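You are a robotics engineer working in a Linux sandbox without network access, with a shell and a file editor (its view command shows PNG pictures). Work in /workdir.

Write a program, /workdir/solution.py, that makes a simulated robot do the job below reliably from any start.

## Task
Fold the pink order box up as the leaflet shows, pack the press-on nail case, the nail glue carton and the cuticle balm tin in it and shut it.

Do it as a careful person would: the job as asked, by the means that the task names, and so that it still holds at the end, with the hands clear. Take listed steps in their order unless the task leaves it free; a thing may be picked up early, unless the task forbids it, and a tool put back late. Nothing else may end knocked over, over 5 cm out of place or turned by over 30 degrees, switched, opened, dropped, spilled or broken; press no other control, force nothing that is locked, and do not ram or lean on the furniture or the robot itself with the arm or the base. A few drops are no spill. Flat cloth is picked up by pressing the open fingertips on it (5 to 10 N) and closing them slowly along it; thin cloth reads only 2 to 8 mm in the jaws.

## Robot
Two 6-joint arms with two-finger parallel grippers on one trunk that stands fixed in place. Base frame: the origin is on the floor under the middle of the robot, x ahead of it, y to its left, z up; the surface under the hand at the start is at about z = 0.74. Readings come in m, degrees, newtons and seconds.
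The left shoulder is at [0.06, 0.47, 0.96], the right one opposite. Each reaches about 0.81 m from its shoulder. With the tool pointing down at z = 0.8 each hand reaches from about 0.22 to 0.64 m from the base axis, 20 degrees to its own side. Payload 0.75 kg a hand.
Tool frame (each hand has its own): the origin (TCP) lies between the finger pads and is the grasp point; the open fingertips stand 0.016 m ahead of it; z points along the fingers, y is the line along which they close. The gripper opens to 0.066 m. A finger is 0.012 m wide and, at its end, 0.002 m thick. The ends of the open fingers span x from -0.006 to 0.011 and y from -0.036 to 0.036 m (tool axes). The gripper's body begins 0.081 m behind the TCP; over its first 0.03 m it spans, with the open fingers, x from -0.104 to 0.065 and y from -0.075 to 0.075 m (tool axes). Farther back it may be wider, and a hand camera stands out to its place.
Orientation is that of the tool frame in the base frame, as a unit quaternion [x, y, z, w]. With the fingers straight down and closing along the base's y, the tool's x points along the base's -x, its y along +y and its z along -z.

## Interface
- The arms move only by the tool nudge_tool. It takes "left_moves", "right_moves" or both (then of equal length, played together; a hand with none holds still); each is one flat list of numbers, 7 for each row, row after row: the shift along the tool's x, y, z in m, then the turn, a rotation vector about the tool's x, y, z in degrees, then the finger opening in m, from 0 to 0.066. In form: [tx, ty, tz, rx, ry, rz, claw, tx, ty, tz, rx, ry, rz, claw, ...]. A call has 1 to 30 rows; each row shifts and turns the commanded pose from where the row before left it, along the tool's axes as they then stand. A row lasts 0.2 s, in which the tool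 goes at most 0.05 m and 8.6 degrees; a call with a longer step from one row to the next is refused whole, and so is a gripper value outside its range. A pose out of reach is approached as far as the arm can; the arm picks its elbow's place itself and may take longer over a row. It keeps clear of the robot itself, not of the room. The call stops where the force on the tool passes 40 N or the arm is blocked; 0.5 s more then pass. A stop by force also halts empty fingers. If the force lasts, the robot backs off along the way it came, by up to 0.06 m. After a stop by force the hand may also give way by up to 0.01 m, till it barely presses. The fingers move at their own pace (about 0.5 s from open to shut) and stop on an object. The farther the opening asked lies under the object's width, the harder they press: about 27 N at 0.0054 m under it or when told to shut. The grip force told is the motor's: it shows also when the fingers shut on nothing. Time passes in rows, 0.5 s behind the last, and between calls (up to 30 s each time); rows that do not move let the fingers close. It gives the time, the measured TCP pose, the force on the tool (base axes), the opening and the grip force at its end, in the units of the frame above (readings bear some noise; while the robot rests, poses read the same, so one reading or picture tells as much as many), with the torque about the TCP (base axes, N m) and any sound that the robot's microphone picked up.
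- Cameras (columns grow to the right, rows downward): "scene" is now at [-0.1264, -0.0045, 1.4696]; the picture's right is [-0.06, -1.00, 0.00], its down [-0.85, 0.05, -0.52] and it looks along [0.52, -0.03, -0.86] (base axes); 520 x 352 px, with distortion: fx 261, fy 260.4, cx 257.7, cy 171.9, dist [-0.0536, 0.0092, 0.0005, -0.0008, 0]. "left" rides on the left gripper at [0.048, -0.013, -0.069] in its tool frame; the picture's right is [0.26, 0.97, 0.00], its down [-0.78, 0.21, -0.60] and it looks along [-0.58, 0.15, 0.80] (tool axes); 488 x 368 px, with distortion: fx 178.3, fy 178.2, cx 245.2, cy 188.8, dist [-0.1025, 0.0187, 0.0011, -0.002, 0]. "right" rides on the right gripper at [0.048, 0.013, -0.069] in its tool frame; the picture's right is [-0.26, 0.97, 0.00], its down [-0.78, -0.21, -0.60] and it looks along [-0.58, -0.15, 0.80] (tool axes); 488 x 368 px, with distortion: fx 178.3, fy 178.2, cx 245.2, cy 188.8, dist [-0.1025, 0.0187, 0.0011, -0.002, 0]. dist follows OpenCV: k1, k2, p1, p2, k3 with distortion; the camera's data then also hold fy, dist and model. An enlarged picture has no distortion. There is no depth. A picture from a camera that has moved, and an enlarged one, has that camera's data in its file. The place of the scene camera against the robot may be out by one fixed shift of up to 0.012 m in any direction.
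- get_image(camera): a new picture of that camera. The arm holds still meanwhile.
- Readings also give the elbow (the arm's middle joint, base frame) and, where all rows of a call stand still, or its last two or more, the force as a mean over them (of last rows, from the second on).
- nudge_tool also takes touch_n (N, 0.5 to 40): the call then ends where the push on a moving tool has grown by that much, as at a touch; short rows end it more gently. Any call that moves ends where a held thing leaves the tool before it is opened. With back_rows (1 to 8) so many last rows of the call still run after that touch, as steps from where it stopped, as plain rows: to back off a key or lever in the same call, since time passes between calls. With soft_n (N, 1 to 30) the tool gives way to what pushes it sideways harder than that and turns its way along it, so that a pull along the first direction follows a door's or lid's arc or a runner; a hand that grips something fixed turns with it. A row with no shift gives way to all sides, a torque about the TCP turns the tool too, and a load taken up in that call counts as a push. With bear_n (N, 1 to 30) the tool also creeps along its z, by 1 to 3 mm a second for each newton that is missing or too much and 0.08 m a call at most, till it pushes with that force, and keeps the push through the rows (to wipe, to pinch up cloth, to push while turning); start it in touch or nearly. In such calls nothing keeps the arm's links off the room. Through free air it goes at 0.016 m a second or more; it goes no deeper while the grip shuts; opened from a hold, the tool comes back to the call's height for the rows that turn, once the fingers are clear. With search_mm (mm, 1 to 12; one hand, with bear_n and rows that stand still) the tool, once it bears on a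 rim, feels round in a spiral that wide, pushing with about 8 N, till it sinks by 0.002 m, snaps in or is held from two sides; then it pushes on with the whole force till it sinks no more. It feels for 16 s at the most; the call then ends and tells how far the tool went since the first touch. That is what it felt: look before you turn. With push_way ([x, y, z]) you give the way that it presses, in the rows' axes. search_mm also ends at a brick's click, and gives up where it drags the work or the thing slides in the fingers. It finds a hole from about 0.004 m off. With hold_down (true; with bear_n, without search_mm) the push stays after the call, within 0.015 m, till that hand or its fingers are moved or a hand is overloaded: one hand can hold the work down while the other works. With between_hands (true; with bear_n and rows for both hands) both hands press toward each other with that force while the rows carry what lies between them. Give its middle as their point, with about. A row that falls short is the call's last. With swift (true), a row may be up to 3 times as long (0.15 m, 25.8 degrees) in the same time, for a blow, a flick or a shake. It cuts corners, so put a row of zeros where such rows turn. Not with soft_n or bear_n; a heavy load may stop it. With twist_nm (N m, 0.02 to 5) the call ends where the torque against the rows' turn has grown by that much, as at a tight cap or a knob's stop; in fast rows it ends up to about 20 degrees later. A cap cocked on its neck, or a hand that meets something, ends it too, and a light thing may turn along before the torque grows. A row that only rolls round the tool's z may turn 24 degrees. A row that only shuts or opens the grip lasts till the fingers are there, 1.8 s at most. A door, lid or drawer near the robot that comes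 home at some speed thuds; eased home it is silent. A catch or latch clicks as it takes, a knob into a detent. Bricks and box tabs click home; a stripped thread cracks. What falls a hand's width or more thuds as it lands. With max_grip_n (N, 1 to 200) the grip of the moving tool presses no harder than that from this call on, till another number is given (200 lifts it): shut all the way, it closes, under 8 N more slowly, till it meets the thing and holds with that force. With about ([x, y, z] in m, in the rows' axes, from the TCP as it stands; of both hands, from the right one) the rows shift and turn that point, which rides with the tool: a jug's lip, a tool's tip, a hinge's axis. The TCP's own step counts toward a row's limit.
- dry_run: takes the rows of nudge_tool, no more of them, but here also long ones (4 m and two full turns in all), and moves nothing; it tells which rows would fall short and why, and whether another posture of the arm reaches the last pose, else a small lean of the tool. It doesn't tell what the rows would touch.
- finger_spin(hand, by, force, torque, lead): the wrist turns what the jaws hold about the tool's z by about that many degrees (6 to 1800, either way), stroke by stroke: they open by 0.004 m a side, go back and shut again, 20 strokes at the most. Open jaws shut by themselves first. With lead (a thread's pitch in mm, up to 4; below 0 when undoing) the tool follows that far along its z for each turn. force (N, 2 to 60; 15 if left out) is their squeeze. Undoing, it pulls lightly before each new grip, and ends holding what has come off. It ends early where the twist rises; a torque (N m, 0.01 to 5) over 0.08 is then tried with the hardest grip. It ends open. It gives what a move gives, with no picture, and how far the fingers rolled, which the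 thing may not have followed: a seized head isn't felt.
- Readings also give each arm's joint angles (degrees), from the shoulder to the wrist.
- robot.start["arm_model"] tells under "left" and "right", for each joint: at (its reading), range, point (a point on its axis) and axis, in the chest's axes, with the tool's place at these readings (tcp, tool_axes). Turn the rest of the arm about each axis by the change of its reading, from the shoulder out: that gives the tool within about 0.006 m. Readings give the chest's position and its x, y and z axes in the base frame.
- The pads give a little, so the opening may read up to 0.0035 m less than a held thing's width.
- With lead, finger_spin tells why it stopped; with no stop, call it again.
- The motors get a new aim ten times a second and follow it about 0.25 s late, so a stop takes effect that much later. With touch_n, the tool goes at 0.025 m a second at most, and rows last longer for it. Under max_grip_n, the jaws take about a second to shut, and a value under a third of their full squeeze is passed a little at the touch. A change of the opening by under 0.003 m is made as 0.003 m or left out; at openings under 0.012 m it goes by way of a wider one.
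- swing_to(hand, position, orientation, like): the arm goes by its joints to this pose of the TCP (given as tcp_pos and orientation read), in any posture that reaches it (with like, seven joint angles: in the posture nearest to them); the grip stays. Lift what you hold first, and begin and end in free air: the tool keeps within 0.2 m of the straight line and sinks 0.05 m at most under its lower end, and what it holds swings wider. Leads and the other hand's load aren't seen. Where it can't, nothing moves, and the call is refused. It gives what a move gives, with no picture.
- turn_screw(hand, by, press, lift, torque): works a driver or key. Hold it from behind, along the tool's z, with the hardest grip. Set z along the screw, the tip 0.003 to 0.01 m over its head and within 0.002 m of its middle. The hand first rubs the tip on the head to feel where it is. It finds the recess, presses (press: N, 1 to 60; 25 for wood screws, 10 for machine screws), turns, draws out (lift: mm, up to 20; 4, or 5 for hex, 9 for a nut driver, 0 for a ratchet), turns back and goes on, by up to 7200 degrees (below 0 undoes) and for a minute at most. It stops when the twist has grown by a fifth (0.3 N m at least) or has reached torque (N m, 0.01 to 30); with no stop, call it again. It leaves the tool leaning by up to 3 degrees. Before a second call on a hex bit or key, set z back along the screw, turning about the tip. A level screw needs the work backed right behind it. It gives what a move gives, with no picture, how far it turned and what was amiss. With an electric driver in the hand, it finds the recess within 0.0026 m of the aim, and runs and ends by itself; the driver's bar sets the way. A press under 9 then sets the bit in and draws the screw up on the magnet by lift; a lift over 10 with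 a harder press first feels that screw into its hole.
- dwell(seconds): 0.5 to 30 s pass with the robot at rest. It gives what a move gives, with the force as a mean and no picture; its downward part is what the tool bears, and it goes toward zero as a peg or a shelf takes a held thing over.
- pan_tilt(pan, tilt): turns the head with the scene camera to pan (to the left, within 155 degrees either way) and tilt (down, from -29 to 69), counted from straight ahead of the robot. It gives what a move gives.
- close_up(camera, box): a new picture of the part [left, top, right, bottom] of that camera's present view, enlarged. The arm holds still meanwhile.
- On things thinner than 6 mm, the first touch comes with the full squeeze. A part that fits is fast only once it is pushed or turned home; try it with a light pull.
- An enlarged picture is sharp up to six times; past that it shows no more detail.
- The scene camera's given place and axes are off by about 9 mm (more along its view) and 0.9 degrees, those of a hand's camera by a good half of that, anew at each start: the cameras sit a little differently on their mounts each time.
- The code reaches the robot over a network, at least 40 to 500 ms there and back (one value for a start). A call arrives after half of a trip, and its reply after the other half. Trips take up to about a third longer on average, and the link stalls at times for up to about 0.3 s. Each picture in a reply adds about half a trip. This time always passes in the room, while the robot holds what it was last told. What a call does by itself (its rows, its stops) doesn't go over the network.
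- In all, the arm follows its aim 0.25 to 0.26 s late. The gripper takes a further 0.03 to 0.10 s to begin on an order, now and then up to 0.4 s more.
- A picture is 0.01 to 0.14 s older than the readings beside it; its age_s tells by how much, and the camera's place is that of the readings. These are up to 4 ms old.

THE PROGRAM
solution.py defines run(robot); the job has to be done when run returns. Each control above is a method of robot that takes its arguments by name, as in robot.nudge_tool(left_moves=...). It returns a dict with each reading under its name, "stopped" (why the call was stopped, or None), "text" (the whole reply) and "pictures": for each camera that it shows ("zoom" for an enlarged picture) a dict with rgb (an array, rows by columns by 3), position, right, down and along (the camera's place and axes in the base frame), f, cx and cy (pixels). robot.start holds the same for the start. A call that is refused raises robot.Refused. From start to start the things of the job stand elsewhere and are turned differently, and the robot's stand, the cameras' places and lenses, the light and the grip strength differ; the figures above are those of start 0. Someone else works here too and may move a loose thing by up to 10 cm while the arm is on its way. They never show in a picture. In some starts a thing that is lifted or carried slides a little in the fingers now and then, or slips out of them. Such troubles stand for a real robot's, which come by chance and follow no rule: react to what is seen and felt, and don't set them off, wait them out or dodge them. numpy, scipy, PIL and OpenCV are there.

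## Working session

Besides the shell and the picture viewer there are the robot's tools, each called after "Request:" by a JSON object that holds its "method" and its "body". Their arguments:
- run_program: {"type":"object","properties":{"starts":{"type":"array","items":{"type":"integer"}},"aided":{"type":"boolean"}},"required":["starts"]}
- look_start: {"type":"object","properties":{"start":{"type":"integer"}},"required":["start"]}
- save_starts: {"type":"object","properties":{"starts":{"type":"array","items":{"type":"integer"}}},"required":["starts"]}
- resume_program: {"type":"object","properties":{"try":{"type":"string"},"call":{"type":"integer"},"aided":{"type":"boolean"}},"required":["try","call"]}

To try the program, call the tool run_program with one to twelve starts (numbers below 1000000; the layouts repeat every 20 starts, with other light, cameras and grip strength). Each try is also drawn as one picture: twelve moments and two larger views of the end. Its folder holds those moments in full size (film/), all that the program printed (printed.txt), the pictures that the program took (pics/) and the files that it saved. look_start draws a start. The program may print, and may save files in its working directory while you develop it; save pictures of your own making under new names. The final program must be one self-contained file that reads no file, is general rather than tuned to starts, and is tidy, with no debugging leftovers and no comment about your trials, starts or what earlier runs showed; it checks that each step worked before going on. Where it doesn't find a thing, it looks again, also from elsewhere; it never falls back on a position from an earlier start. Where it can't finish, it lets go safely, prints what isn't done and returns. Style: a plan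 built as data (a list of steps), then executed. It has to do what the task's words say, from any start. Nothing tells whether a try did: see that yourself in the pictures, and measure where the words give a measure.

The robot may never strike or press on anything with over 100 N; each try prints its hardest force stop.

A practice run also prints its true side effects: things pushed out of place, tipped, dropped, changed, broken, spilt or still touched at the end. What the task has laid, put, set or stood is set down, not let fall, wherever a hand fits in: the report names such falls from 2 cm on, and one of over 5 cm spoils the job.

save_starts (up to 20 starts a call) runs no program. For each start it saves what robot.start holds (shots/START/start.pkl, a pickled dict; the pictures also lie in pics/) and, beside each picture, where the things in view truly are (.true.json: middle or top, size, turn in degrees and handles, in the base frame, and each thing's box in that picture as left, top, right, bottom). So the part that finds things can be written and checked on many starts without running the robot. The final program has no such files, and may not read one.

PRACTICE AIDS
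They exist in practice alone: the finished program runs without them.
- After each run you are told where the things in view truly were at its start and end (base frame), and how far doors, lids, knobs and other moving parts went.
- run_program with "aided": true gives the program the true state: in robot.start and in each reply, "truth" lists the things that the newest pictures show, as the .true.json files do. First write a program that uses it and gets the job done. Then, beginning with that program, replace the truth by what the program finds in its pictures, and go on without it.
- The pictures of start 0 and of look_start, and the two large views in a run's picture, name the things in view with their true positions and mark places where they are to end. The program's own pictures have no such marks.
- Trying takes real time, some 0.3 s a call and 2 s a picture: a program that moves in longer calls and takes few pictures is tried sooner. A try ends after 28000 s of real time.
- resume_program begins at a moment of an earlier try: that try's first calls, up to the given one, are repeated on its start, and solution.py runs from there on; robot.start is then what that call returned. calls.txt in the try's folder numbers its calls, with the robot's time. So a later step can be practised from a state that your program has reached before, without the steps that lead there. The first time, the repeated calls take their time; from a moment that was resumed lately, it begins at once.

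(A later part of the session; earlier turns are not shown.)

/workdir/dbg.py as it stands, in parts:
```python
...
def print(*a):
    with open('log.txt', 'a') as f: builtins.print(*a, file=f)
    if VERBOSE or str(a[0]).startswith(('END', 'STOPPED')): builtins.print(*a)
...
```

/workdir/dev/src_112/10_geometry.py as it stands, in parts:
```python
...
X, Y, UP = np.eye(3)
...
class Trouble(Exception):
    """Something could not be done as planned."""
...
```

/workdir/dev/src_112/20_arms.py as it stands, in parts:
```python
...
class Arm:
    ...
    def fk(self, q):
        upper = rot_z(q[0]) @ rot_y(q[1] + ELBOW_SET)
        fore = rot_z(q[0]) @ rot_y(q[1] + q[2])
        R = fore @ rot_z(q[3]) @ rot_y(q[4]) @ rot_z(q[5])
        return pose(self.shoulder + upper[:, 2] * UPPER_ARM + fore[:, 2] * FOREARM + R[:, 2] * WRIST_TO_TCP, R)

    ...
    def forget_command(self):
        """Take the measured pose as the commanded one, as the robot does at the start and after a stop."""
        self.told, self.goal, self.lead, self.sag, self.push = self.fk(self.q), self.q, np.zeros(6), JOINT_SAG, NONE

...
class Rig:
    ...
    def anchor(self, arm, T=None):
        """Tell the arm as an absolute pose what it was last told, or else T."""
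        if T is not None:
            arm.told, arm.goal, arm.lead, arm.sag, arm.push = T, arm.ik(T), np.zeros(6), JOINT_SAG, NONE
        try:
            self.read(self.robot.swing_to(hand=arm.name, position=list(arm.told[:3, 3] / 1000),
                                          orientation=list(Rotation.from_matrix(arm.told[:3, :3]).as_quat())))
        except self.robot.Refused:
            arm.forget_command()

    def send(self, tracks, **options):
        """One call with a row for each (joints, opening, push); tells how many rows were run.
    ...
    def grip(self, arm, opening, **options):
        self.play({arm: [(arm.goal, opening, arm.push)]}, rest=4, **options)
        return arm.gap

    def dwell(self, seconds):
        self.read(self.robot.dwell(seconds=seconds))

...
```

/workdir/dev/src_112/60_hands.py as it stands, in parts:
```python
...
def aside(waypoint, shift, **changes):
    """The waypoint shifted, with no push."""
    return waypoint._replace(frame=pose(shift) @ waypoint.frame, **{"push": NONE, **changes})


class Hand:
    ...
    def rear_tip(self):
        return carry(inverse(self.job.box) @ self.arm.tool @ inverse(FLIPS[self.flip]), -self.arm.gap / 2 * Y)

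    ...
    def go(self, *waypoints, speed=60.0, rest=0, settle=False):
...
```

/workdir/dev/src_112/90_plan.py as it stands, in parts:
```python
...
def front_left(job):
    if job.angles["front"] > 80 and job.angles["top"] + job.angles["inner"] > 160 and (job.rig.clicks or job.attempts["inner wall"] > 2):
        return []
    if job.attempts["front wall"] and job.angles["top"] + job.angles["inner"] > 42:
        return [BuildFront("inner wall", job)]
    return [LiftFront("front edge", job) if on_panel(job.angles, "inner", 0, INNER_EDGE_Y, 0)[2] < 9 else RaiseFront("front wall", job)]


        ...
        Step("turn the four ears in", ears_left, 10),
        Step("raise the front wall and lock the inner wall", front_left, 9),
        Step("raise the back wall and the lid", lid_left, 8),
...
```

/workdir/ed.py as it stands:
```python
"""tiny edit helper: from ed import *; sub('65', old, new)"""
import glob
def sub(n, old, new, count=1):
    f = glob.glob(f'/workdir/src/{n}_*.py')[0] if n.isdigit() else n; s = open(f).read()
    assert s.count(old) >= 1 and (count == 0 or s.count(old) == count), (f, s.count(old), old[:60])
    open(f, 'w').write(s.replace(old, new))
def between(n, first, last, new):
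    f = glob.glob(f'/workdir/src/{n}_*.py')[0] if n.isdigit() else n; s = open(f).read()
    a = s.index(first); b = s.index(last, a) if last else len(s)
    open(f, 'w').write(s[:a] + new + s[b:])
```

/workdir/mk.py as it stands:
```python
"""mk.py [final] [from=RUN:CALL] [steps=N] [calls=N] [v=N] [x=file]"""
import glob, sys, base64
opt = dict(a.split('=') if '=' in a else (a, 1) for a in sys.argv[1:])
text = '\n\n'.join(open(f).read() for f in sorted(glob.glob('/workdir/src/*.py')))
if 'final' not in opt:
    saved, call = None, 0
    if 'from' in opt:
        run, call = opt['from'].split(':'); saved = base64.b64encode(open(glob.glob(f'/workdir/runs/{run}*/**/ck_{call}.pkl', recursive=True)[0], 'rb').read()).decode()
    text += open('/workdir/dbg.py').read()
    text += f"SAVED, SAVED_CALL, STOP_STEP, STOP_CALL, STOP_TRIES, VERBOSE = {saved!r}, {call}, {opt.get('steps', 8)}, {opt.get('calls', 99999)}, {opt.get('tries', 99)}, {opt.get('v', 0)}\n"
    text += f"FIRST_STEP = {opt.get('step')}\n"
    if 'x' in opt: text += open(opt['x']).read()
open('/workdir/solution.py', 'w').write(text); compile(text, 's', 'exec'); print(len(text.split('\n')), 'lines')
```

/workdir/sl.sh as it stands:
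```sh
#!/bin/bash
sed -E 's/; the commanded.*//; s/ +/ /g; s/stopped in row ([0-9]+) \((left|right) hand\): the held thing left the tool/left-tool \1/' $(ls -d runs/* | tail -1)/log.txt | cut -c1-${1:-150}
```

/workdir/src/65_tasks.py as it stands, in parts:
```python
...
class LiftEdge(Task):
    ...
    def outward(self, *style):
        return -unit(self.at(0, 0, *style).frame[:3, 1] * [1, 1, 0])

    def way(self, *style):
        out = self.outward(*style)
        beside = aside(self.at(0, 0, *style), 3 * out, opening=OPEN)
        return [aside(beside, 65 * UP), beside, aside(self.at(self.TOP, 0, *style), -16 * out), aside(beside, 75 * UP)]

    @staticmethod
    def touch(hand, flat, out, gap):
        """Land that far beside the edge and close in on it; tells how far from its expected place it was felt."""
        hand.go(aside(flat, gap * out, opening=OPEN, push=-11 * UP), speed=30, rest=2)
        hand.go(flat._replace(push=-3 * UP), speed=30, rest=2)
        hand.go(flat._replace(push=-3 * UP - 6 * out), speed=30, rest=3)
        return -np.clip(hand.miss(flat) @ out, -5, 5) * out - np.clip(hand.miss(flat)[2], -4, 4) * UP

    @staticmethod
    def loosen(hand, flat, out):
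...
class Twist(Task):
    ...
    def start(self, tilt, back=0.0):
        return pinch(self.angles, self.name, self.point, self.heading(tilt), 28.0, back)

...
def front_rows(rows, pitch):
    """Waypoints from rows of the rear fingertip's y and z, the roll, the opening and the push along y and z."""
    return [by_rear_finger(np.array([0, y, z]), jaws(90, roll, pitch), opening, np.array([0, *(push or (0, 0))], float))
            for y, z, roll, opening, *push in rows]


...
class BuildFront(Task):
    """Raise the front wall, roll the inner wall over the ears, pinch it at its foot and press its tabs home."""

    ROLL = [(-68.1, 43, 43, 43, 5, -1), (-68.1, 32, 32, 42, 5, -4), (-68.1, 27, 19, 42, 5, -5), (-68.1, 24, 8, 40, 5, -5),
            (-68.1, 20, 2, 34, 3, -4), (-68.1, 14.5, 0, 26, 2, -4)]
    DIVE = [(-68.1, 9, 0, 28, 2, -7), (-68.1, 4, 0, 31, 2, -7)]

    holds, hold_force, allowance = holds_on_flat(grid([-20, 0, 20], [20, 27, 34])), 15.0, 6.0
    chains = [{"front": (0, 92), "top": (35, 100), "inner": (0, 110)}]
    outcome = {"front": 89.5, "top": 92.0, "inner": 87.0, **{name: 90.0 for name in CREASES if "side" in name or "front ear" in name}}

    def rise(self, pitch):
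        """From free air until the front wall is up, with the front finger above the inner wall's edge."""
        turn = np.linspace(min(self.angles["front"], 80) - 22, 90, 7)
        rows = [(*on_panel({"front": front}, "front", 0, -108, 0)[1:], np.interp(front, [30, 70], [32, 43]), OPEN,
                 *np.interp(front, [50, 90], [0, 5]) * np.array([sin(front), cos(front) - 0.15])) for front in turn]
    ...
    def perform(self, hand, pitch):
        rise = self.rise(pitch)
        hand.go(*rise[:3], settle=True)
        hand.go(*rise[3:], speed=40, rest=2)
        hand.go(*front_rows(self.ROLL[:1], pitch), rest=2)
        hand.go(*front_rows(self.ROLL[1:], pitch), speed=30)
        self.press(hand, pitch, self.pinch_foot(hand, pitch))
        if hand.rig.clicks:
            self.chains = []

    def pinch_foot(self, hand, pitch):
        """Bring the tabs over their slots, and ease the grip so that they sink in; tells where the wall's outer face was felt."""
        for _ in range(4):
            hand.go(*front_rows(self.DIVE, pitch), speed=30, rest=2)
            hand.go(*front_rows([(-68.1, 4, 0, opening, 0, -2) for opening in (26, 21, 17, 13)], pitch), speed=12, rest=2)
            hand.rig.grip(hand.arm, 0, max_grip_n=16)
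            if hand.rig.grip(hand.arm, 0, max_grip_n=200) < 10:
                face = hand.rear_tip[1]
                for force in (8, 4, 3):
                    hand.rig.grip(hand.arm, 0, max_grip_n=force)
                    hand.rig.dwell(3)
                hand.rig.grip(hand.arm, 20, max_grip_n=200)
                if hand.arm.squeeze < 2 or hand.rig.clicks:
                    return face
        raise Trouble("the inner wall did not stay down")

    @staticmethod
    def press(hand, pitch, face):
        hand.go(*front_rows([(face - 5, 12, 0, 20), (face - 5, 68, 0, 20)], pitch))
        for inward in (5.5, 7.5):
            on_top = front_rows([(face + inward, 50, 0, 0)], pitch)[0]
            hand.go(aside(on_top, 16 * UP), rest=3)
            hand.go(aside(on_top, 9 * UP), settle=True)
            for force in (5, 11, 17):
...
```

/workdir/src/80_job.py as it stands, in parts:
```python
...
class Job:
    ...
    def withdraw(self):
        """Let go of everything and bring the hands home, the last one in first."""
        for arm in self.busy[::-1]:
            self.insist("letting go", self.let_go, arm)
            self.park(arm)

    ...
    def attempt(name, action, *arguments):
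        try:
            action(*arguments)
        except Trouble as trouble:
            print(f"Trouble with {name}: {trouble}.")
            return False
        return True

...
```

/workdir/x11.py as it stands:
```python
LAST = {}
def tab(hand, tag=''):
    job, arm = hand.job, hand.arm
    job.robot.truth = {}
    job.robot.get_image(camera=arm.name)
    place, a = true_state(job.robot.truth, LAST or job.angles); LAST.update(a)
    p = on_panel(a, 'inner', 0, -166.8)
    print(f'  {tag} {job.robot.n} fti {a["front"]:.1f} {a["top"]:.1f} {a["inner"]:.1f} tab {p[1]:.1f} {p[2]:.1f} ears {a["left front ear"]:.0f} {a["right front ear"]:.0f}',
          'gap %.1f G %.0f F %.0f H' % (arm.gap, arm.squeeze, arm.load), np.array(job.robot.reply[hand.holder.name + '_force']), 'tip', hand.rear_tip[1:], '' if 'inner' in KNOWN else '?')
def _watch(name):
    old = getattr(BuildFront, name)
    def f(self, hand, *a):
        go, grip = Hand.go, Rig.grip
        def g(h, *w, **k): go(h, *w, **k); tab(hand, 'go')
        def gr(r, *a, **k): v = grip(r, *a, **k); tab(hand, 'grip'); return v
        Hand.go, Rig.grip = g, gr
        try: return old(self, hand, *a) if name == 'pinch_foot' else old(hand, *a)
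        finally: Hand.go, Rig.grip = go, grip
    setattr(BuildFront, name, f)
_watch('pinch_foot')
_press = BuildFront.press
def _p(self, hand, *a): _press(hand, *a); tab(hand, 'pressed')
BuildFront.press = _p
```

Request:
{"method": "resume_program", "body": {"try": "112_start72", "call": 564, "aided": true}}

```text
start 72: the program ran to its end; ended at 1440 s after 79 calls; force stops 0; side effects: none; picture: runs/117_start72/film.png
truly, at the start (base frame, m): pink order box middle [0.305, -0.146, 0.741], turned -146.0 degrees; press-on nail case middle [0.525, -0.031, 0.756], turned -139.0 degrees; pink order box inside top [0.306, -0.148, 0.743], turned -146.0 degrees; nail glue carton middle [0.472, 0.03, 0.756], turned -139.0 degrees; cuticle balm tin middle [0.423, 0.086, 0.756], turned -139.0 degrees; pink order box left front ear middle [0.339, -0.011, 0.741], turned to -0.0 degrees (shut 90.0, open 0.0); order board middle [0.472, 0.03, 0.744], turned -139.0 degrees; pink order box back wall middle [0.356, -0.221, 0.741], turned to -0.0 degrees (shut 90.0, open 0.0); pink order box inner wall middle [0.224, -0.028, 0.741], turned to 0.0 degrees (shut 90.0, open 0.0); pink order box right side middle [0.218, -0.206, 0.741], turned to -0.0 degrees (shut 90.0, open 0.0); pink order box wall top middle [0.239, -0.05, 0.741], turned to -0.0 degrees (shut 90.0, open 0.0); pink order box right back ear middle [0.269, -0.28, 0.741], turned to 0.0 degrees (shut 90.0, open 0.0); pink order box front wall middle [0.254, -0.072, 0.741], turned to -0.0 degrees (shut 90.0, open 0.0); pink order box left side middle [0.392, -0.087, 0.741], turned to -0.0 degrees (shut 90.0, open 0.0); pink order box left back ear middle [0.442, -0.161, 0.741],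 turned to 0.0 degrees (shut 90.0, open 0.0); pink order box right front ear middle [0.166, -0.13, 0.741], turned to -0.0 degrees (shut 90.0, open 0.0)
truly, at the end (base frame, m): pink order box middle [0.33, -0.095, 0.741], turned -164.0 degrees; press-on nail case middle [0.525, -0.031, 0.756], turned -139.0 degrees; pink order box inside top [0.331, -0.097, 0.743], turned -164.0 degrees; nail glue carton middle [0.472, 0.03, 0.756], turned -139.0 degrees; cuticle balm tin middle [0.423, 0.086, 0.756], turned -139.0 degrees; pink order box right lid wing middle [0.289, -0.292, 0.742], turned to 0.4 degrees (shut 90.0, open 0.0); pink order box lid flap middle [0.401, -0.341, 0.742], turned to 0.0 degrees (shut 90.0, open 0.0); pink order box lid middle [0.379, -0.263, 0.741], turned to -0.0 degrees (shut 90.0, open 0.0); pink order box right back ear middle [0.295, -0.171, 0.764], turned to 89.8 degrees (shut 90.0, open 0.0); pink order box back wall middle [0.355, -0.182, 0.742], turned to 0.0 degrees (shut 90.0, open 0.0); pink order box left lid wing middle [0.47, -0.24, 0.742], turned to 0.0 degrees (shut 90.0, open 0.0); pink order box left back ear middle [0.4, -0.14, 0.765], turned to 90.7 degrees (shut 90.0, open 0.0); pink order box right side middle [0.252, -0.117, 0.765], turned to 91.1 degrees (shut 90.0, open 0.0); order box leaflet middle [0.643, -0.444, 0.873], turned -129.0 degrees; pink order box left side middle [0.408, -0.072, 0.765], turned to 90.6 degrees (shut 90.0, open 0.0); pink order box wall top middle [0.312, -0.034, 0.79], turned to 70.1 degrees (shut 90.0, open 0.0)
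truly, parts that move: pink order box left front ear turns from 90 (shut) to 0 (open) degrees: -0 at the start, -0 to 94.1 on the way, 89.6 at the end; pink order box back wall turns from 90 (shut) to 0 (open) degrees: -0 at the start, -0.1 to 0.3 on the way, 0 at the end; pink order box inner wall turns from 90 (shut) to 0 (open) degrees: 0 at the start, 0 to 109.7 on the way, 106.8 at the end; pink order box right side turns from 90 (shut) to 0 (open) degrees: -0 at the start, -0 to 91.6 on the way, 91.1 at the end; pink order box wall top turns from 90 (shut) to 0 (open) degrees: -0 at the start, -0 to 98.2 on the way, 70.1 at the end; pink order box right back ear turns from 90 (shut) to 0 (open) degrees: 0 at the start, 0 to 89.8 on the way, 89.8 at the end; pink order box front wall turns from 90 (shut) to 0 (open) degrees: -0 at the start, -0 to 90.6 on the way, 89.6 at the end; pink order box left side turns from 90 (shut) to 0 (open) degrees: -0 at the start, -0 to 91.5 on the way, 90.6 at the end
STOPPED debug stop step 2 call 642
```

```bash
cd /workdir && ./sl.sh
```

```text
@564 t0 move R [ 369. -139. -143.] > [ 321. -91. -163.] > [ 321. -91. -163.] cpu 4
 D [-2.3 2.6 0.3]
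@564 t1331 inner wall: L(-8,)1 m7 hold [ 0. 34. 3.] lean 39 cpu 5
 # 595 ['left-tool 12
 # 596 ['stopped (left hand): the held thing left the tool
 go 598 fti 90.0 97.7 53.1 tab -37.2 7.1 ears 91 92 gap 30.0 G 2 F 14 H [ 0.8 -0.3 0.1] tip [-60.9 12.4] 
 go 600 fti 88.9 75.9 93.8 tab -51.8 4.8 ears 90 90 gap 16.3 G 14 F 15 H [ 2.5 2.7 -0.5] tip [-64.1 11. ] 
 grip 602 fti 88.9 74.7 95.8 tab -52.4 4.8 ears 90 90 gap 15.5 G 15 F 14 H [ 3. 2.2 -0.4] tip [-64.3 10.3] 
 grip 604 fti 90.0 70.4 109.7 tab -60.3 4.4 ears 90 90 gap 8.1 G 25 F 8 H [2.6 1.2 1.2] tip [-60.9 10.6] 
 grip 606 fti 90.0 70.5 109.6 tab -60.3 4.4 ears 90 90 gap 8.1 G 25 F 7 H [ 1.8 2.1 -0.3] tip [-61. 10.7] 
 grip 609 fti 90.0 70.5 109.6 tab -60.3 4.4 ears 90 90 gap 8.1 G 25 F 6 H [1.7 1.7 1. ] tip [-61.4 10.7] 
 grip 612 fti 90.0 70.5 109.6 tab -60.3 4.4 ears 90 90 gap 8.1 G 24 F 5 H [ 0.9 0.7 -0.5] tip [-61.5 11. ] 
 grip 615 fti 89.7 69.9 108.3 tab -58.8 4.5 ears 90 90 gap 20.4 G 0 F 6 H [ 1.1 0.5 -0.2] tip [-68.3 12. ] 
 pressed 634 fti 89.6 70.2 107.0 tab -58.0 4.5 ears 90 90 gap 0.0 G 24 F 6 H [-0.4 -0.3 0.8] tip [-56. 60.9] 
 see 642 [0.85] mv 7 front 78 top 92/70 inner 87
STOPPED debug stop step 2 call 642
```

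```bash
cd /workdir && sed -n 594,607p runs/117_start72/calls.txt | tr '\n' ';'; cat > solution.py <<'E'
import numpy as np
def run(robot):
    def show(tag, r):
        t = {x['name'][15:]: x.get('now') for x in robot.get_image(camera='left')['truth']}
        print(tag, r.get('time_s'), r.get('left_opening'), r.get('left_grasp_force'), 'top', t.get('wall top'), 'inner', t.get('inner wall'), r.get('right_force'), [l for l in r['text'].split('\n') if 'heard' in l or 'stop' in l][:2])
    show('start', robot.dwell(seconds=0.5))
    show('8.4', robot.nudge_tool(left_moves=[0, 0, 0, 0, 0, 0, 0.0084] * 5))
    show('wait', robot.dwell(seconds=3))
    show('wait', robot.dwell(seconds=3))
    show('20', robot.nudge_tool(left_moves=[0, 0, 0, 0, 0, 0, 0.02] * 5))
    show('7.5', robot.nudge_tool(left_moves=[0, 0, 0, 0, 0, 0, 0.0075] * 5))
    show('wait', robot.dwell(seconds=3))
    show('20', robot.nudge_tool(left_moves=[0, 0, 0, 0, 0, 0, 0.02] * 5))
E
```

```text
594 1357.8 s nudge_tool;595 1361.8 s nudge_tool;596 1362.8 s swing_to;597 1364.7 s nudge_tool;598 1364.9 s get_image;599 1367.9 s nudge_tool;600 1368.1 s get_image;601 1369.9 s nudge_tool;602 1370.1 s get_image;603 1371.9 s nudge_tool;604 1372.1 s get_image;605 1373.9 s nudge_tool;606 1374.1 s get_image;607 1377.9 s dwell;
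```

Request:
{"method": "resume_program", "body": {"try": "117_start72", "call": 604, "aided": true}}

```text
start 72: the program ran to its end; ended at 1395 s after 16 calls; force stops 0; side effects: order box is still touched; picture: runs/118_start72/film.png
truly, at the start (base frame, m): pink order box middle [0.305, -0.146, 0.741], turned -146.0 degrees; press-on nail case middle [0.525, -0.031, 0.756], turned -139.0 degrees; pink order box inside top [0.306, -0.148, 0.743], turned -146.0 degrees; nail glue carton middle [0.472, 0.03, 0.756], turned -139.0 degrees; cuticle balm tin middle [0.423, 0.086, 0.756], turned -139.0 degrees; pink order box left front ear middle [0.339, -0.011, 0.741], turned to -0.0 degrees (shut 90.0, open 0.0); order board middle [0.472, 0.03, 0.744], turned -139.0 degrees; pink order box back wall middle [0.356, -0.221, 0.741], turned to -0.0 degrees (shut 90.0, open 0.0); pink order box inner wall middle [0.224, -0.028, 0.741], turned to 0.0 degrees (shut 90.0, open 0.0); pink order box right side middle [0.218, -0.206, 0.741], turned to -0.0 degrees (shut 90.0, open 0.0); pink order box wall top middle [0.239, -0.05, 0.741], turned to -0.0 degrees (shut 90.0, open 0.0); pink order box right back ear middle [0.269, -0.28, 0.741], turned to 0.0 degrees (shut 90.0, open 0.0); pink order box front wall middle [0.254, -0.072, 0.741], turned to -0.0 degrees (shut 90.0, open 0.0); pink order box left side middle [0.392, -0.087, 0.741], turned to -0.0 degrees (shut 90.0, open 0.0); pink order box left back ear middle [0.442, -0.161, 0.741], turned to 0.0 degrees (shut 90.0, open 0.0); pink order box right front ear middle [0.166, -0.13, 0.741], turned to -0.0 degrees (shut 90.0, open 0.0)
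truly, at the end (base frame, m): pink order box middle [0.331, -0.094, 0.742], turned -164.0 degrees; press-on nail case middle [0.525, -0.031, 0.756], turned -139.0 degrees; pink order box inside top [0.331, -0.096, 0.743], turned -164.0 degrees; nail glue carton middle [0.472, 0.03, 0.756], turned -139.0 degrees; cuticle balm tin middle [0.423, 0.086, 0.756], turned -139.0 degrees; pink order box inner wall middle [0.314, -0.037, 0.768], turned to 108.6 degrees (shut 90.0, open 0.0); pink order box front wall middle [0.312, -0.03, 0.765], turned to 89.8 degrees (shut 90.0, open 0.0); pink order box wall top middle [0.313, -0.033, 0.79], turned to 69.7 degrees (shut 90.0, open 0.0); pink order box back wall middle [0.356, -0.181, 0.742], turned to -0.1 degrees (shut 90.0, open 0.0); pink order box left back ear middle [0.401, -0.139, 0.765], turned to 90.7 degrees (shut 90.0, open 0.0); pink order box right back ear middle [0.296, -0.17, 0.764], turned to 89.8 degrees (shut 90.0, open 0.0); pink order box left side middle [0.409, -0.072, 0.765], turned to 90.6 degrees (shut 90.0, open 0.0); pink order box right side middle [0.253, -0.116, 0.765], turned to 91.2 degrees (shut 90.0, open 0.0); pink order box lid middle [0.379, -0.262, 0.742], turned to 0.1 degrees (shut 90.0, open 0.0); pink order box right lid wing middle [0.289, -0.291, 0.742], turned to 0.4 degrees (shut 90.0, open 0.0); order board middle [0.472, 0.03, 0.744], turned -139.0 degrees
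truly, parts that move: pink order box left front ear turns from 90 (shut) to 0 (open) degrees: -0 at the start, -0 to 94.1 on the way, 89.6 at the end; pink order box back wall turns from 90 (shut) to 0 (open) degrees: -0 at the start, -0.1 to 0.3 on the way, -0.1 at the end; pink order box inner wall turns from 90 (shut) to 0 (open) degrees: 0 at the start, 0 to 109.3 on the way, 108.6 at the end; pink order box right side turns from 90 (shut) to 0 (open) degrees: -0 at the start, -0 to 91.6 on the way, 91.2 at the end; pink order box wall top turns from 90 (shut) to 0 (open) degrees: -0 at the start, -0 to 98.2 on the way, 69.7 at the end; pink order box right back ear turns from 90 (shut) to 0 (open) degrees: 0 at the start, 0 to 89.8 on the way, 89.8 at the end; pink order box front wall turns from 90 (shut) to 0 (open) degrees: -0 at the start, -0 to 90.6 on the way, 89.8 at the end; pink order box left side turns from 90 (shut) to 0 (open) degrees: -0 at the start, -0 to 91.5 on the way, 90.6 at the end
start 1373.7 0.0085 19.7 top 70.8 inner 109.3 [0.2, -0.8, 2.1] []
8.4 1375.7 0.0085 15.3 top 71.7 inner 108.5 [0.2, 0.0, 1.2] []
wait 1379.7 0.0085 14.3 top 71.7 inner 108.5 [0.0, -0.4, 1.2] []
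wait 1383.6 0.0085 14.2 top 71.7 inner 108.4 [-0.7, 0.0, 1.2] []
20 1385.9 0.0196 0.1 top 69.9 inner 108.4 [-0.1, 0.6, 0.1] []
7.5 1388.1 0.0089 6.0 top 71.0 inner 109.1 [0.0, -0.3, 0.0] []
wait 1392.1 0.0089 5.3 top 71.1 inner 109.0 [-0.3, -0.1, 0.2] []
20 1394.3 0.02 0.0 top 69.7 inner 108.6 [0.3, -0.3, 0.1] []
```

```bash
cd /workdir; cat > solution.py <<'E'
import numpy as np
def run(robot):
    def show(tag, r):
        t = {x['name'][15:]: x.get('now') for x in robot.get_image(camera='left')['truth']}
        print(tag, r['left_tcp_pos'][2], r.get('left_opening'), r.get('left_grasp_force'), 'top', t.get('wall top'), 'inner', t.get('inner wall'), r.get('left_force'), [l for l in r['text'].split('\n') if 'heard' in l or 'stop' in l][:2])
    def mv(dz, o, n=1): return robot.nudge_tool(left_moves=[0, 0, dz / 1000 / n, 0, 0, 0, o / 1000] * n + [0, 0, 0, 0, 0, 0, o / 1000] * 3)
    show('20', mv(0, 20))
    show('up', mv(-14, 20, 2))
    show('7.5', mv(0, 7.5))
    for k in range(5): show('down', mv(5, 7.5))
    show('20', mv(0, 20))
E
```

```text
(no output)
```

Request:
{"method": "resume_program", "body": {"try": "117_start72", "call": 604, "aided": true}}

```text
start 72: the program ran to its end; ended at 1390 s after 18 calls; force stops 0; side effects: order box is still touched; picture: runs/119_start72/film.png
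truly, at the start (base frame, m): pink order box middle [0.305, -0.146, 0.741], turned -146.0 degrees; press-on nail case middle [0.525, -0.031, 0.756], turned -139.0 degrees; pink order box inside top [0.306, -0.148, 0.743], turned -146.0 degrees; nail glue carton middle [0.472, 0.03, 0.756], turned -139.0 degrees; cuticle balm tin middle [0.423, 0.086, 0.756], turned -139.0 degrees; pink order box left front ear middle [0.339, -0.011, 0.741], turned to -0.0 degrees (shut 90.0, open 0.0); order board middle [0.472, 0.03, 0.744], turned -139.0 degrees; pink order box back wall middle [0.356, -0.221, 0.741], turned to -0.0 degrees (shut 90.0, open 0.0); pink order box inner wall middle [0.224, -0.028, 0.741], turned to 0.0 degrees (shut 90.0, open 0.0); pink order box right side middle [0.218, -0.206, 0.741], turned to -0.0 degrees (shut 90.0, open 0.0); pink order box wall top middle [0.239, -0.05, 0.741], turned to -0.0 degrees (shut 90.0, open 0.0); pink order box right back ear middle [0.269, -0.28, 0.741], turned to 0.0 degrees (shut 90.0, open 0.0); pink order box front wall middle [0.254, -0.072, 0.741], turned to -0.0 degrees (shut 90.0, open 0.0); pink order box left side middle [0.392, -0.087, 0.741], turned to -0.0 degrees (shut 90.0, open 0.0); pink order box left back ear middle [0.442, -0.161, 0.741], turned to 0.0 degrees (shut 90.0, open 0.0); pink order box right front ear middle [0.166, -0.13, 0.741], turned to -0.0 degrees (shut 90.0, open 0.0)
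truly, at the end (base frame, m): pink order box middle [0.332, -0.096, 0.742], turned -164.0 degrees; press-on nail case middle [0.525, -0.031, 0.756], turned -139.0 degrees; pink order box inside top [0.333, -0.098, 0.743], turned -164.0 degrees; nail glue carton middle [0.472, 0.03, 0.756], turned -139.0 degrees; cuticle balm tin middle [0.423, 0.086, 0.756], turned -139.0 degrees; pink order box inner wall middle [0.316, -0.039, 0.767], turned to 100.6 degrees (shut 90.0, open 0.0); pink order box front wall middle [0.314, -0.032, 0.765], turned to 89.5 degrees (shut 90.0, open 0.0); pink order box wall top middle [0.315, -0.035, 0.789], turned to 78.4 degrees (shut 90.0, open 0.0); pink order box back wall middle [0.357, -0.183, 0.742], turned to -0.0 degrees (shut 90.0, open 0.0); pink order box left back ear middle [0.402, -0.142, 0.765], turned to 90.7 degrees (shut 90.0, open 0.0); pink order box right back ear middle [0.297, -0.172, 0.764], turned to 89.8 degrees (shut 90.0, open 0.0); pink order box left side middle [0.41, -0.074, 0.765], turned to 90.6 degrees (shut 90.0, open 0.0); pink order box right side middle [0.254, -0.119, 0.765], turned to 91.2 degrees (shut 90.0, open 0.0); pink order box lid middle [0.381, -0.265, 0.742], turned to 0.0 degrees (shut 90.0, open 0.0); pink order box right lid wing middle [0.291, -0.294, 0.742], turned to 0.4 degrees (shut 90.0, open 0.0); order board middle [0.472, 0.03, 0.744], turned -139.0 degrees
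truly, parts that move: pink order box left front ear turns from 90 (shut) to 0 (open) degrees: -0 at the start, -53.2 to 157.4 on the way, 89.6 at the end; pink order box back wall turns from 90 (shut) to 0 (open) degrees: -0 at the start, -0.6 to 0.4 on the way, -0 at the end; pink order box inner wall turns from 90 (shut) to 0 (open) degrees: 0 at the start, 0 to 109.3 on the way, 100.6 at the end; pink order box right side turns from 90 (shut) to 0 (open) degrees: -0 at the start, -0 to 154.1 on the way, 91.2 at the end; pink order box wall top turns from 90 (shut) to 0 (open) degrees: -0 at the start, -0.2 to 99.2 on the way, 78.4 at the end; pink order box right back ear turns from 90 (shut) to 0 (open) degrees: 0 at the start, -57.4 to 157.1 on the way, 89.8 at the end; pink order box front wall turns from 90 (shut) to 0 (open) degrees: -0 at the start, -1.5 to 91.4 on the way, 89.5 at the end; pink order box left side turns from 90 (shut) to 0 (open) degrees: -0 at the start, -0 to 153 on the way, 90.6 at the end
20 0.7638 0.0204 0.2 top 70.0 inner 108.0 [-2.4, 5.0, 0.0] []
up 0.7686 0.0204 0.1 top 70.0 inner 108.0 [5.5, -8.9, -5.7] []
7.5 0.7693 0.0089 7.0 top 71.0 inner 109.1 [7.6, -13.3, 0.3] []
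down 0.7692 0.0089 6.8 top 71.0 inner 109.1 [1.7, -4.3, 0.3] []
down 0.7693 0.0089 7.0 top 71.0 inner 109.1 [0.8, -1.7, 0.2] []
down 0.7692 0.0089 6.5 top 71.1 inner 108.9 [-0.7, 1.3, 2.1] []
down 0.7691 0.0089 7.3 top 71.4 inner 108.7 [-4.6, 8.5, 5.9] []
down 0.7684 0.0092 6.9 top 78.0 inner 102.3 [-4.7, 9.2, 9.7] []
20 0.7646 0.02 0.1 top 78.4 inner 100.6 [0.1, -0.8, 2.4] []
```

```bash
cd /workdir; cat > e.py <<'E'
from ed import *
between('65','    def pinch_foot','    @staticmethod\n    def press(','''    def pinch_foot(self, hand, pitch):
        """Slide the tabs along the floor to their slots."""
        for _ in range(4):
            hand.go(*front_rows(self.DIVE, pitch), speed=30, rest=2)
            hand.go(*front_rows([(-68.1, 4, 0, opening, 0, -2) for opening in (26, 21, 17, 13)], pitch), speed=12, rest=2)
            hand.rig.grip(hand.arm, 0, max_grip_n=16)
            if hand.rig.grip(hand.arm, 0, max_grip_n=200) < 10:
                hand.rig.grip(hand.arm, 20)
                if hand.arm.squeeze < 2 or hand.rig.clicks:
                    return
        raise Trouble("the inner wall did not stay down")

    def draw_down(self, hand, pitch):
        """A light pinch keeps the tabs over their slots and draws them in; tells where the wall's outer face was felt."""
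        low = front_rows([(-68.1, 4, 0, 13)], pitch)[0]
        hand.go(aside(low, 10 * UP, opening=20.0), speed=30, rest=2)
        hand.rig.grip(hand.arm, self.LIGHT_PINCH)
        hand.go(low._replace(opening=self.LIGHT_PINCH, push=-13 * UP), speed=20, rest=4)
        face = hand.rear_tip[1]
        hand.go(low._replace(opening=20.0), rest=3)
        return face

''')
sub('65','''        self.press(hand, pitch, self.pinch_foot(hand, pitch))
''','''        self.pinch_foot(hand, pitch)
        self.press(hand, pitch, self.draw_down(hand, pitch))
''')
sub('65','''(-68.1, 4, 0, 31, 2, -7)]
''','''(-68.1, 4, 0, 31, 2, -7)]
    LIGHT_PINCH = 7.5
''')
sub('x11.py',"_watch('pinch_foot')","_watch('pinch_foot'); _watch('draw_down')")
sub('x11.py',"old(self, hand, *a) if name == 'pinch_foot' else old(hand, *a)","old(self, hand, *a)")
E
python3 e.py; cat > solution.py <<'E'
import numpy as np
def run(robot):
    def show(tag, r): print(tag, r['right_tcp_pos'], r['right_force'], r['right_joint angles'], r['left_force'], r['stopped'])
    show('start', robot.start)
    show('dwell', robot.dwell(seconds=0.5))
    show('20', robot.nudge_tool(left_moves=[0, 0, 0, 0, 0, 0, 0.018] * 5, max_grip_n=200))
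    show('dwell', robot.dwell(seconds=0.5))
    robot.close_up(camera='scene', box=[190, 100, 380, 230])
    try: show('swing', robot.swing_to(hand='right', position=robot.start['right_tcp_pos'], orientation=robot.start['right_orientation']))
    except robot.Refused as e: print(e)
E
```

```text
(no output)
```

Request:
{"method": "resume_program", "body": {"try": "116_start72", "call": 653, "aided": false}}

```text
start 72: the program ran to its end; ended at 1445 s after 5 calls; force stops 0; side effects: order box is still touched; picture: runs/120_start72/film.png
truly, at the start (base frame, m): pink order box middle [0.305, -0.146, 0.741], turned -146.0 degrees; press-on nail case middle [0.525, -0.031, 0.756], turned -139.0 degrees; pink order box inside top [0.306, -0.148, 0.743], turned -146.0 degrees; nail glue carton middle [0.472, 0.03, 0.756], turned -139.0 degrees; cuticle balm tin middle [0.423, 0.086, 0.756], turned -139.0 degrees; pink order box left front ear middle [0.339, -0.011, 0.741], turned to -0.0 degrees (shut 90.0, open 0.0); order board middle [0.472, 0.03, 0.744], turned -139.0 degrees; pink order box back wall middle [0.356, -0.221, 0.741], turned to -0.0 degrees (shut 90.0, open 0.0); pink order box inner wall middle [0.224, -0.028, 0.741], turned to 0.0 degrees (shut 90.0, open 0.0); pink order box right side middle [0.218, -0.206, 0.741], turned to -0.0 degrees (shut 90.0, open 0.0); pink order box wall top middle [0.239, -0.05, 0.741], turned to -0.0 degrees (shut 90.0, open 0.0); pink order box right back ear middle [0.269, -0.28, 0.741], turned to 0.0 degrees (shut 90.0, open 0.0); pink order box front wall middle [0.254, -0.072, 0.741], turned to -0.0 degrees (shut 90.0, open 0.0); pink order box left side middle [0.392,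 -0.087, 0.741], turned to -0.0 degrees (shut 90.0, open 0.0); pink order box left back ear middle [0.442, -0.161, 0.741], turned to 0.0 degrees (shut 90.0, open 0.0); pink order box right front ear middle [0.166, -0.13, 0.741], turned to -0.0 degrees (shut 90.0, open 0.0)
truly, at the end (base frame, m): pink order box middle [0.33, -0.09, 0.741], turned -165.0 degrees; press-on nail case middle [0.525, -0.031, 0.756], turned -139.0 degrees; pink order box inside top [0.33, -0.091, 0.743], turned -165.0 degrees; nail glue carton middle [0.472, 0.03, 0.756], turned -139.0 degrees; cuticle balm tin middle [0.423, 0.086, 0.756], turned -139.0 degrees; pink order box front wall middle [0.312, -0.026, 0.765], turned to 89.8 degrees (shut 90.0, open 0.0); pink order box inner wall middle [0.314, -0.032, 0.768], turned to 108.4 degrees (shut 90.0, open 0.0); pink order box wall top middle [0.313, -0.029, 0.79], turned to 69.7 degrees (shut 90.0, open 0.0); pink order box back wall middle [0.354, -0.177, 0.741], turned to 0.0 degrees (shut 90.0, open 0.0); pink order box left front ear middle [0.363, -0.015, 0.765], turned to 89.6 degrees (shut 90.0, open 0.0); pink order box left back ear middle [0.4, -0.136, 0.765], turned to 90.7 degrees (shut 90.0, open 0.0); pink order box right back ear middle [0.294, -0.165, 0.764], turned to 89.8 degrees (shut 90.0, open 0.0); pink order box left side middle [0.408, -0.068, 0.765], turned to 90.5 degrees (shut 90.0, open 0.0); pink order box right side middle [0.252, -0.111, 0.765], turned to 91.3 degrees (shut 90.0, open 0.0); pink order box lid middle [0.376, -0.259, 0.742], turned to -0.0 degrees (shut 90.0, open 0.0); pink order box left lid wing middle [0.468, -0.237, 0.742], turned to 0.0 degrees (shut 90.0, open 0.0)
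truly, parts that move: pink order box left front ear turns from 90 (shut) to 0 (open) degrees: -0 at the start, -53.2 to 157.4 on the way, 89.6 at the end; pink order box back wall turns from 90 (shut) to 0 (open) degrees: -0 at the start, -0.6 to 0.4 on the way, 0 at the end; pink order box inner wall turns from 90 (shut) to 0 (open) degrees: 0 at the start, 0 to 109 on the way, 108.4 at the end; pink order box right side turns from 90 (shut) to 0 (open) degrees: -0 at the start, -0 to 154.1 on the way, 91.3 at the end; pink order box wall top turns from 90 (shut) to 0 (open) degrees: -0 at the start, -0.2 to 99.2 on the way, 69.7 at the end; pink order box right back ear turns from 90 (shut) to 0 (open) degrees: 0 at the start, -57.4 to 157.1 on the way, 89.8 at the end; pink order box front wall turns from 90 (shut) to 0 (open) degrees: -0 at the start, -1.5 to 91.4 on the way, 89.8 at the end; pink order box left side turns from 90 (shut) to 0 (open) degrees: -0 at the start, -0 to 153 on the way, 90.5 at the end
start [0.3383, -0.1319, 0.7537] [-0.2, -1.0, 1.2] [35.9, 35.0, 0.0, 115.1, 73.8, 35.1, -38.3] [1.1, -0.7, 0.0] None
dwell [0.3383, -0.1319, 0.7537] [0.7, -1.1, 1.4] [35.9, 35.0, 0.0, 115.1, 73.8, 35.1, -38.3] [0.2, -0.1, 0.9] None
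20 [0.3383, -0.1318, 0.7538] [0.6, 0.1, 0.5] [36.0, 35.0, 0.0, 115.1, 73.8, 35.1, -38.3] [2.9, -5.5, 0.2] None
dwell [0.3383, -0.1318, 0.7538] [0.6, 0.4, 0.4] [36.0, 35.0, 0.0, 115.1, 73.8, 35.1, -38.3] [3.4, -4.9, 0.8] None
swing [0.3381, -0.132, 0.7536] [0.4, 0.0, 5.9] [36.0, 35.0, 0.0, 115.1, 73.7, 35.1, -37.9] [1.0, -4.6, -0.3] None
```

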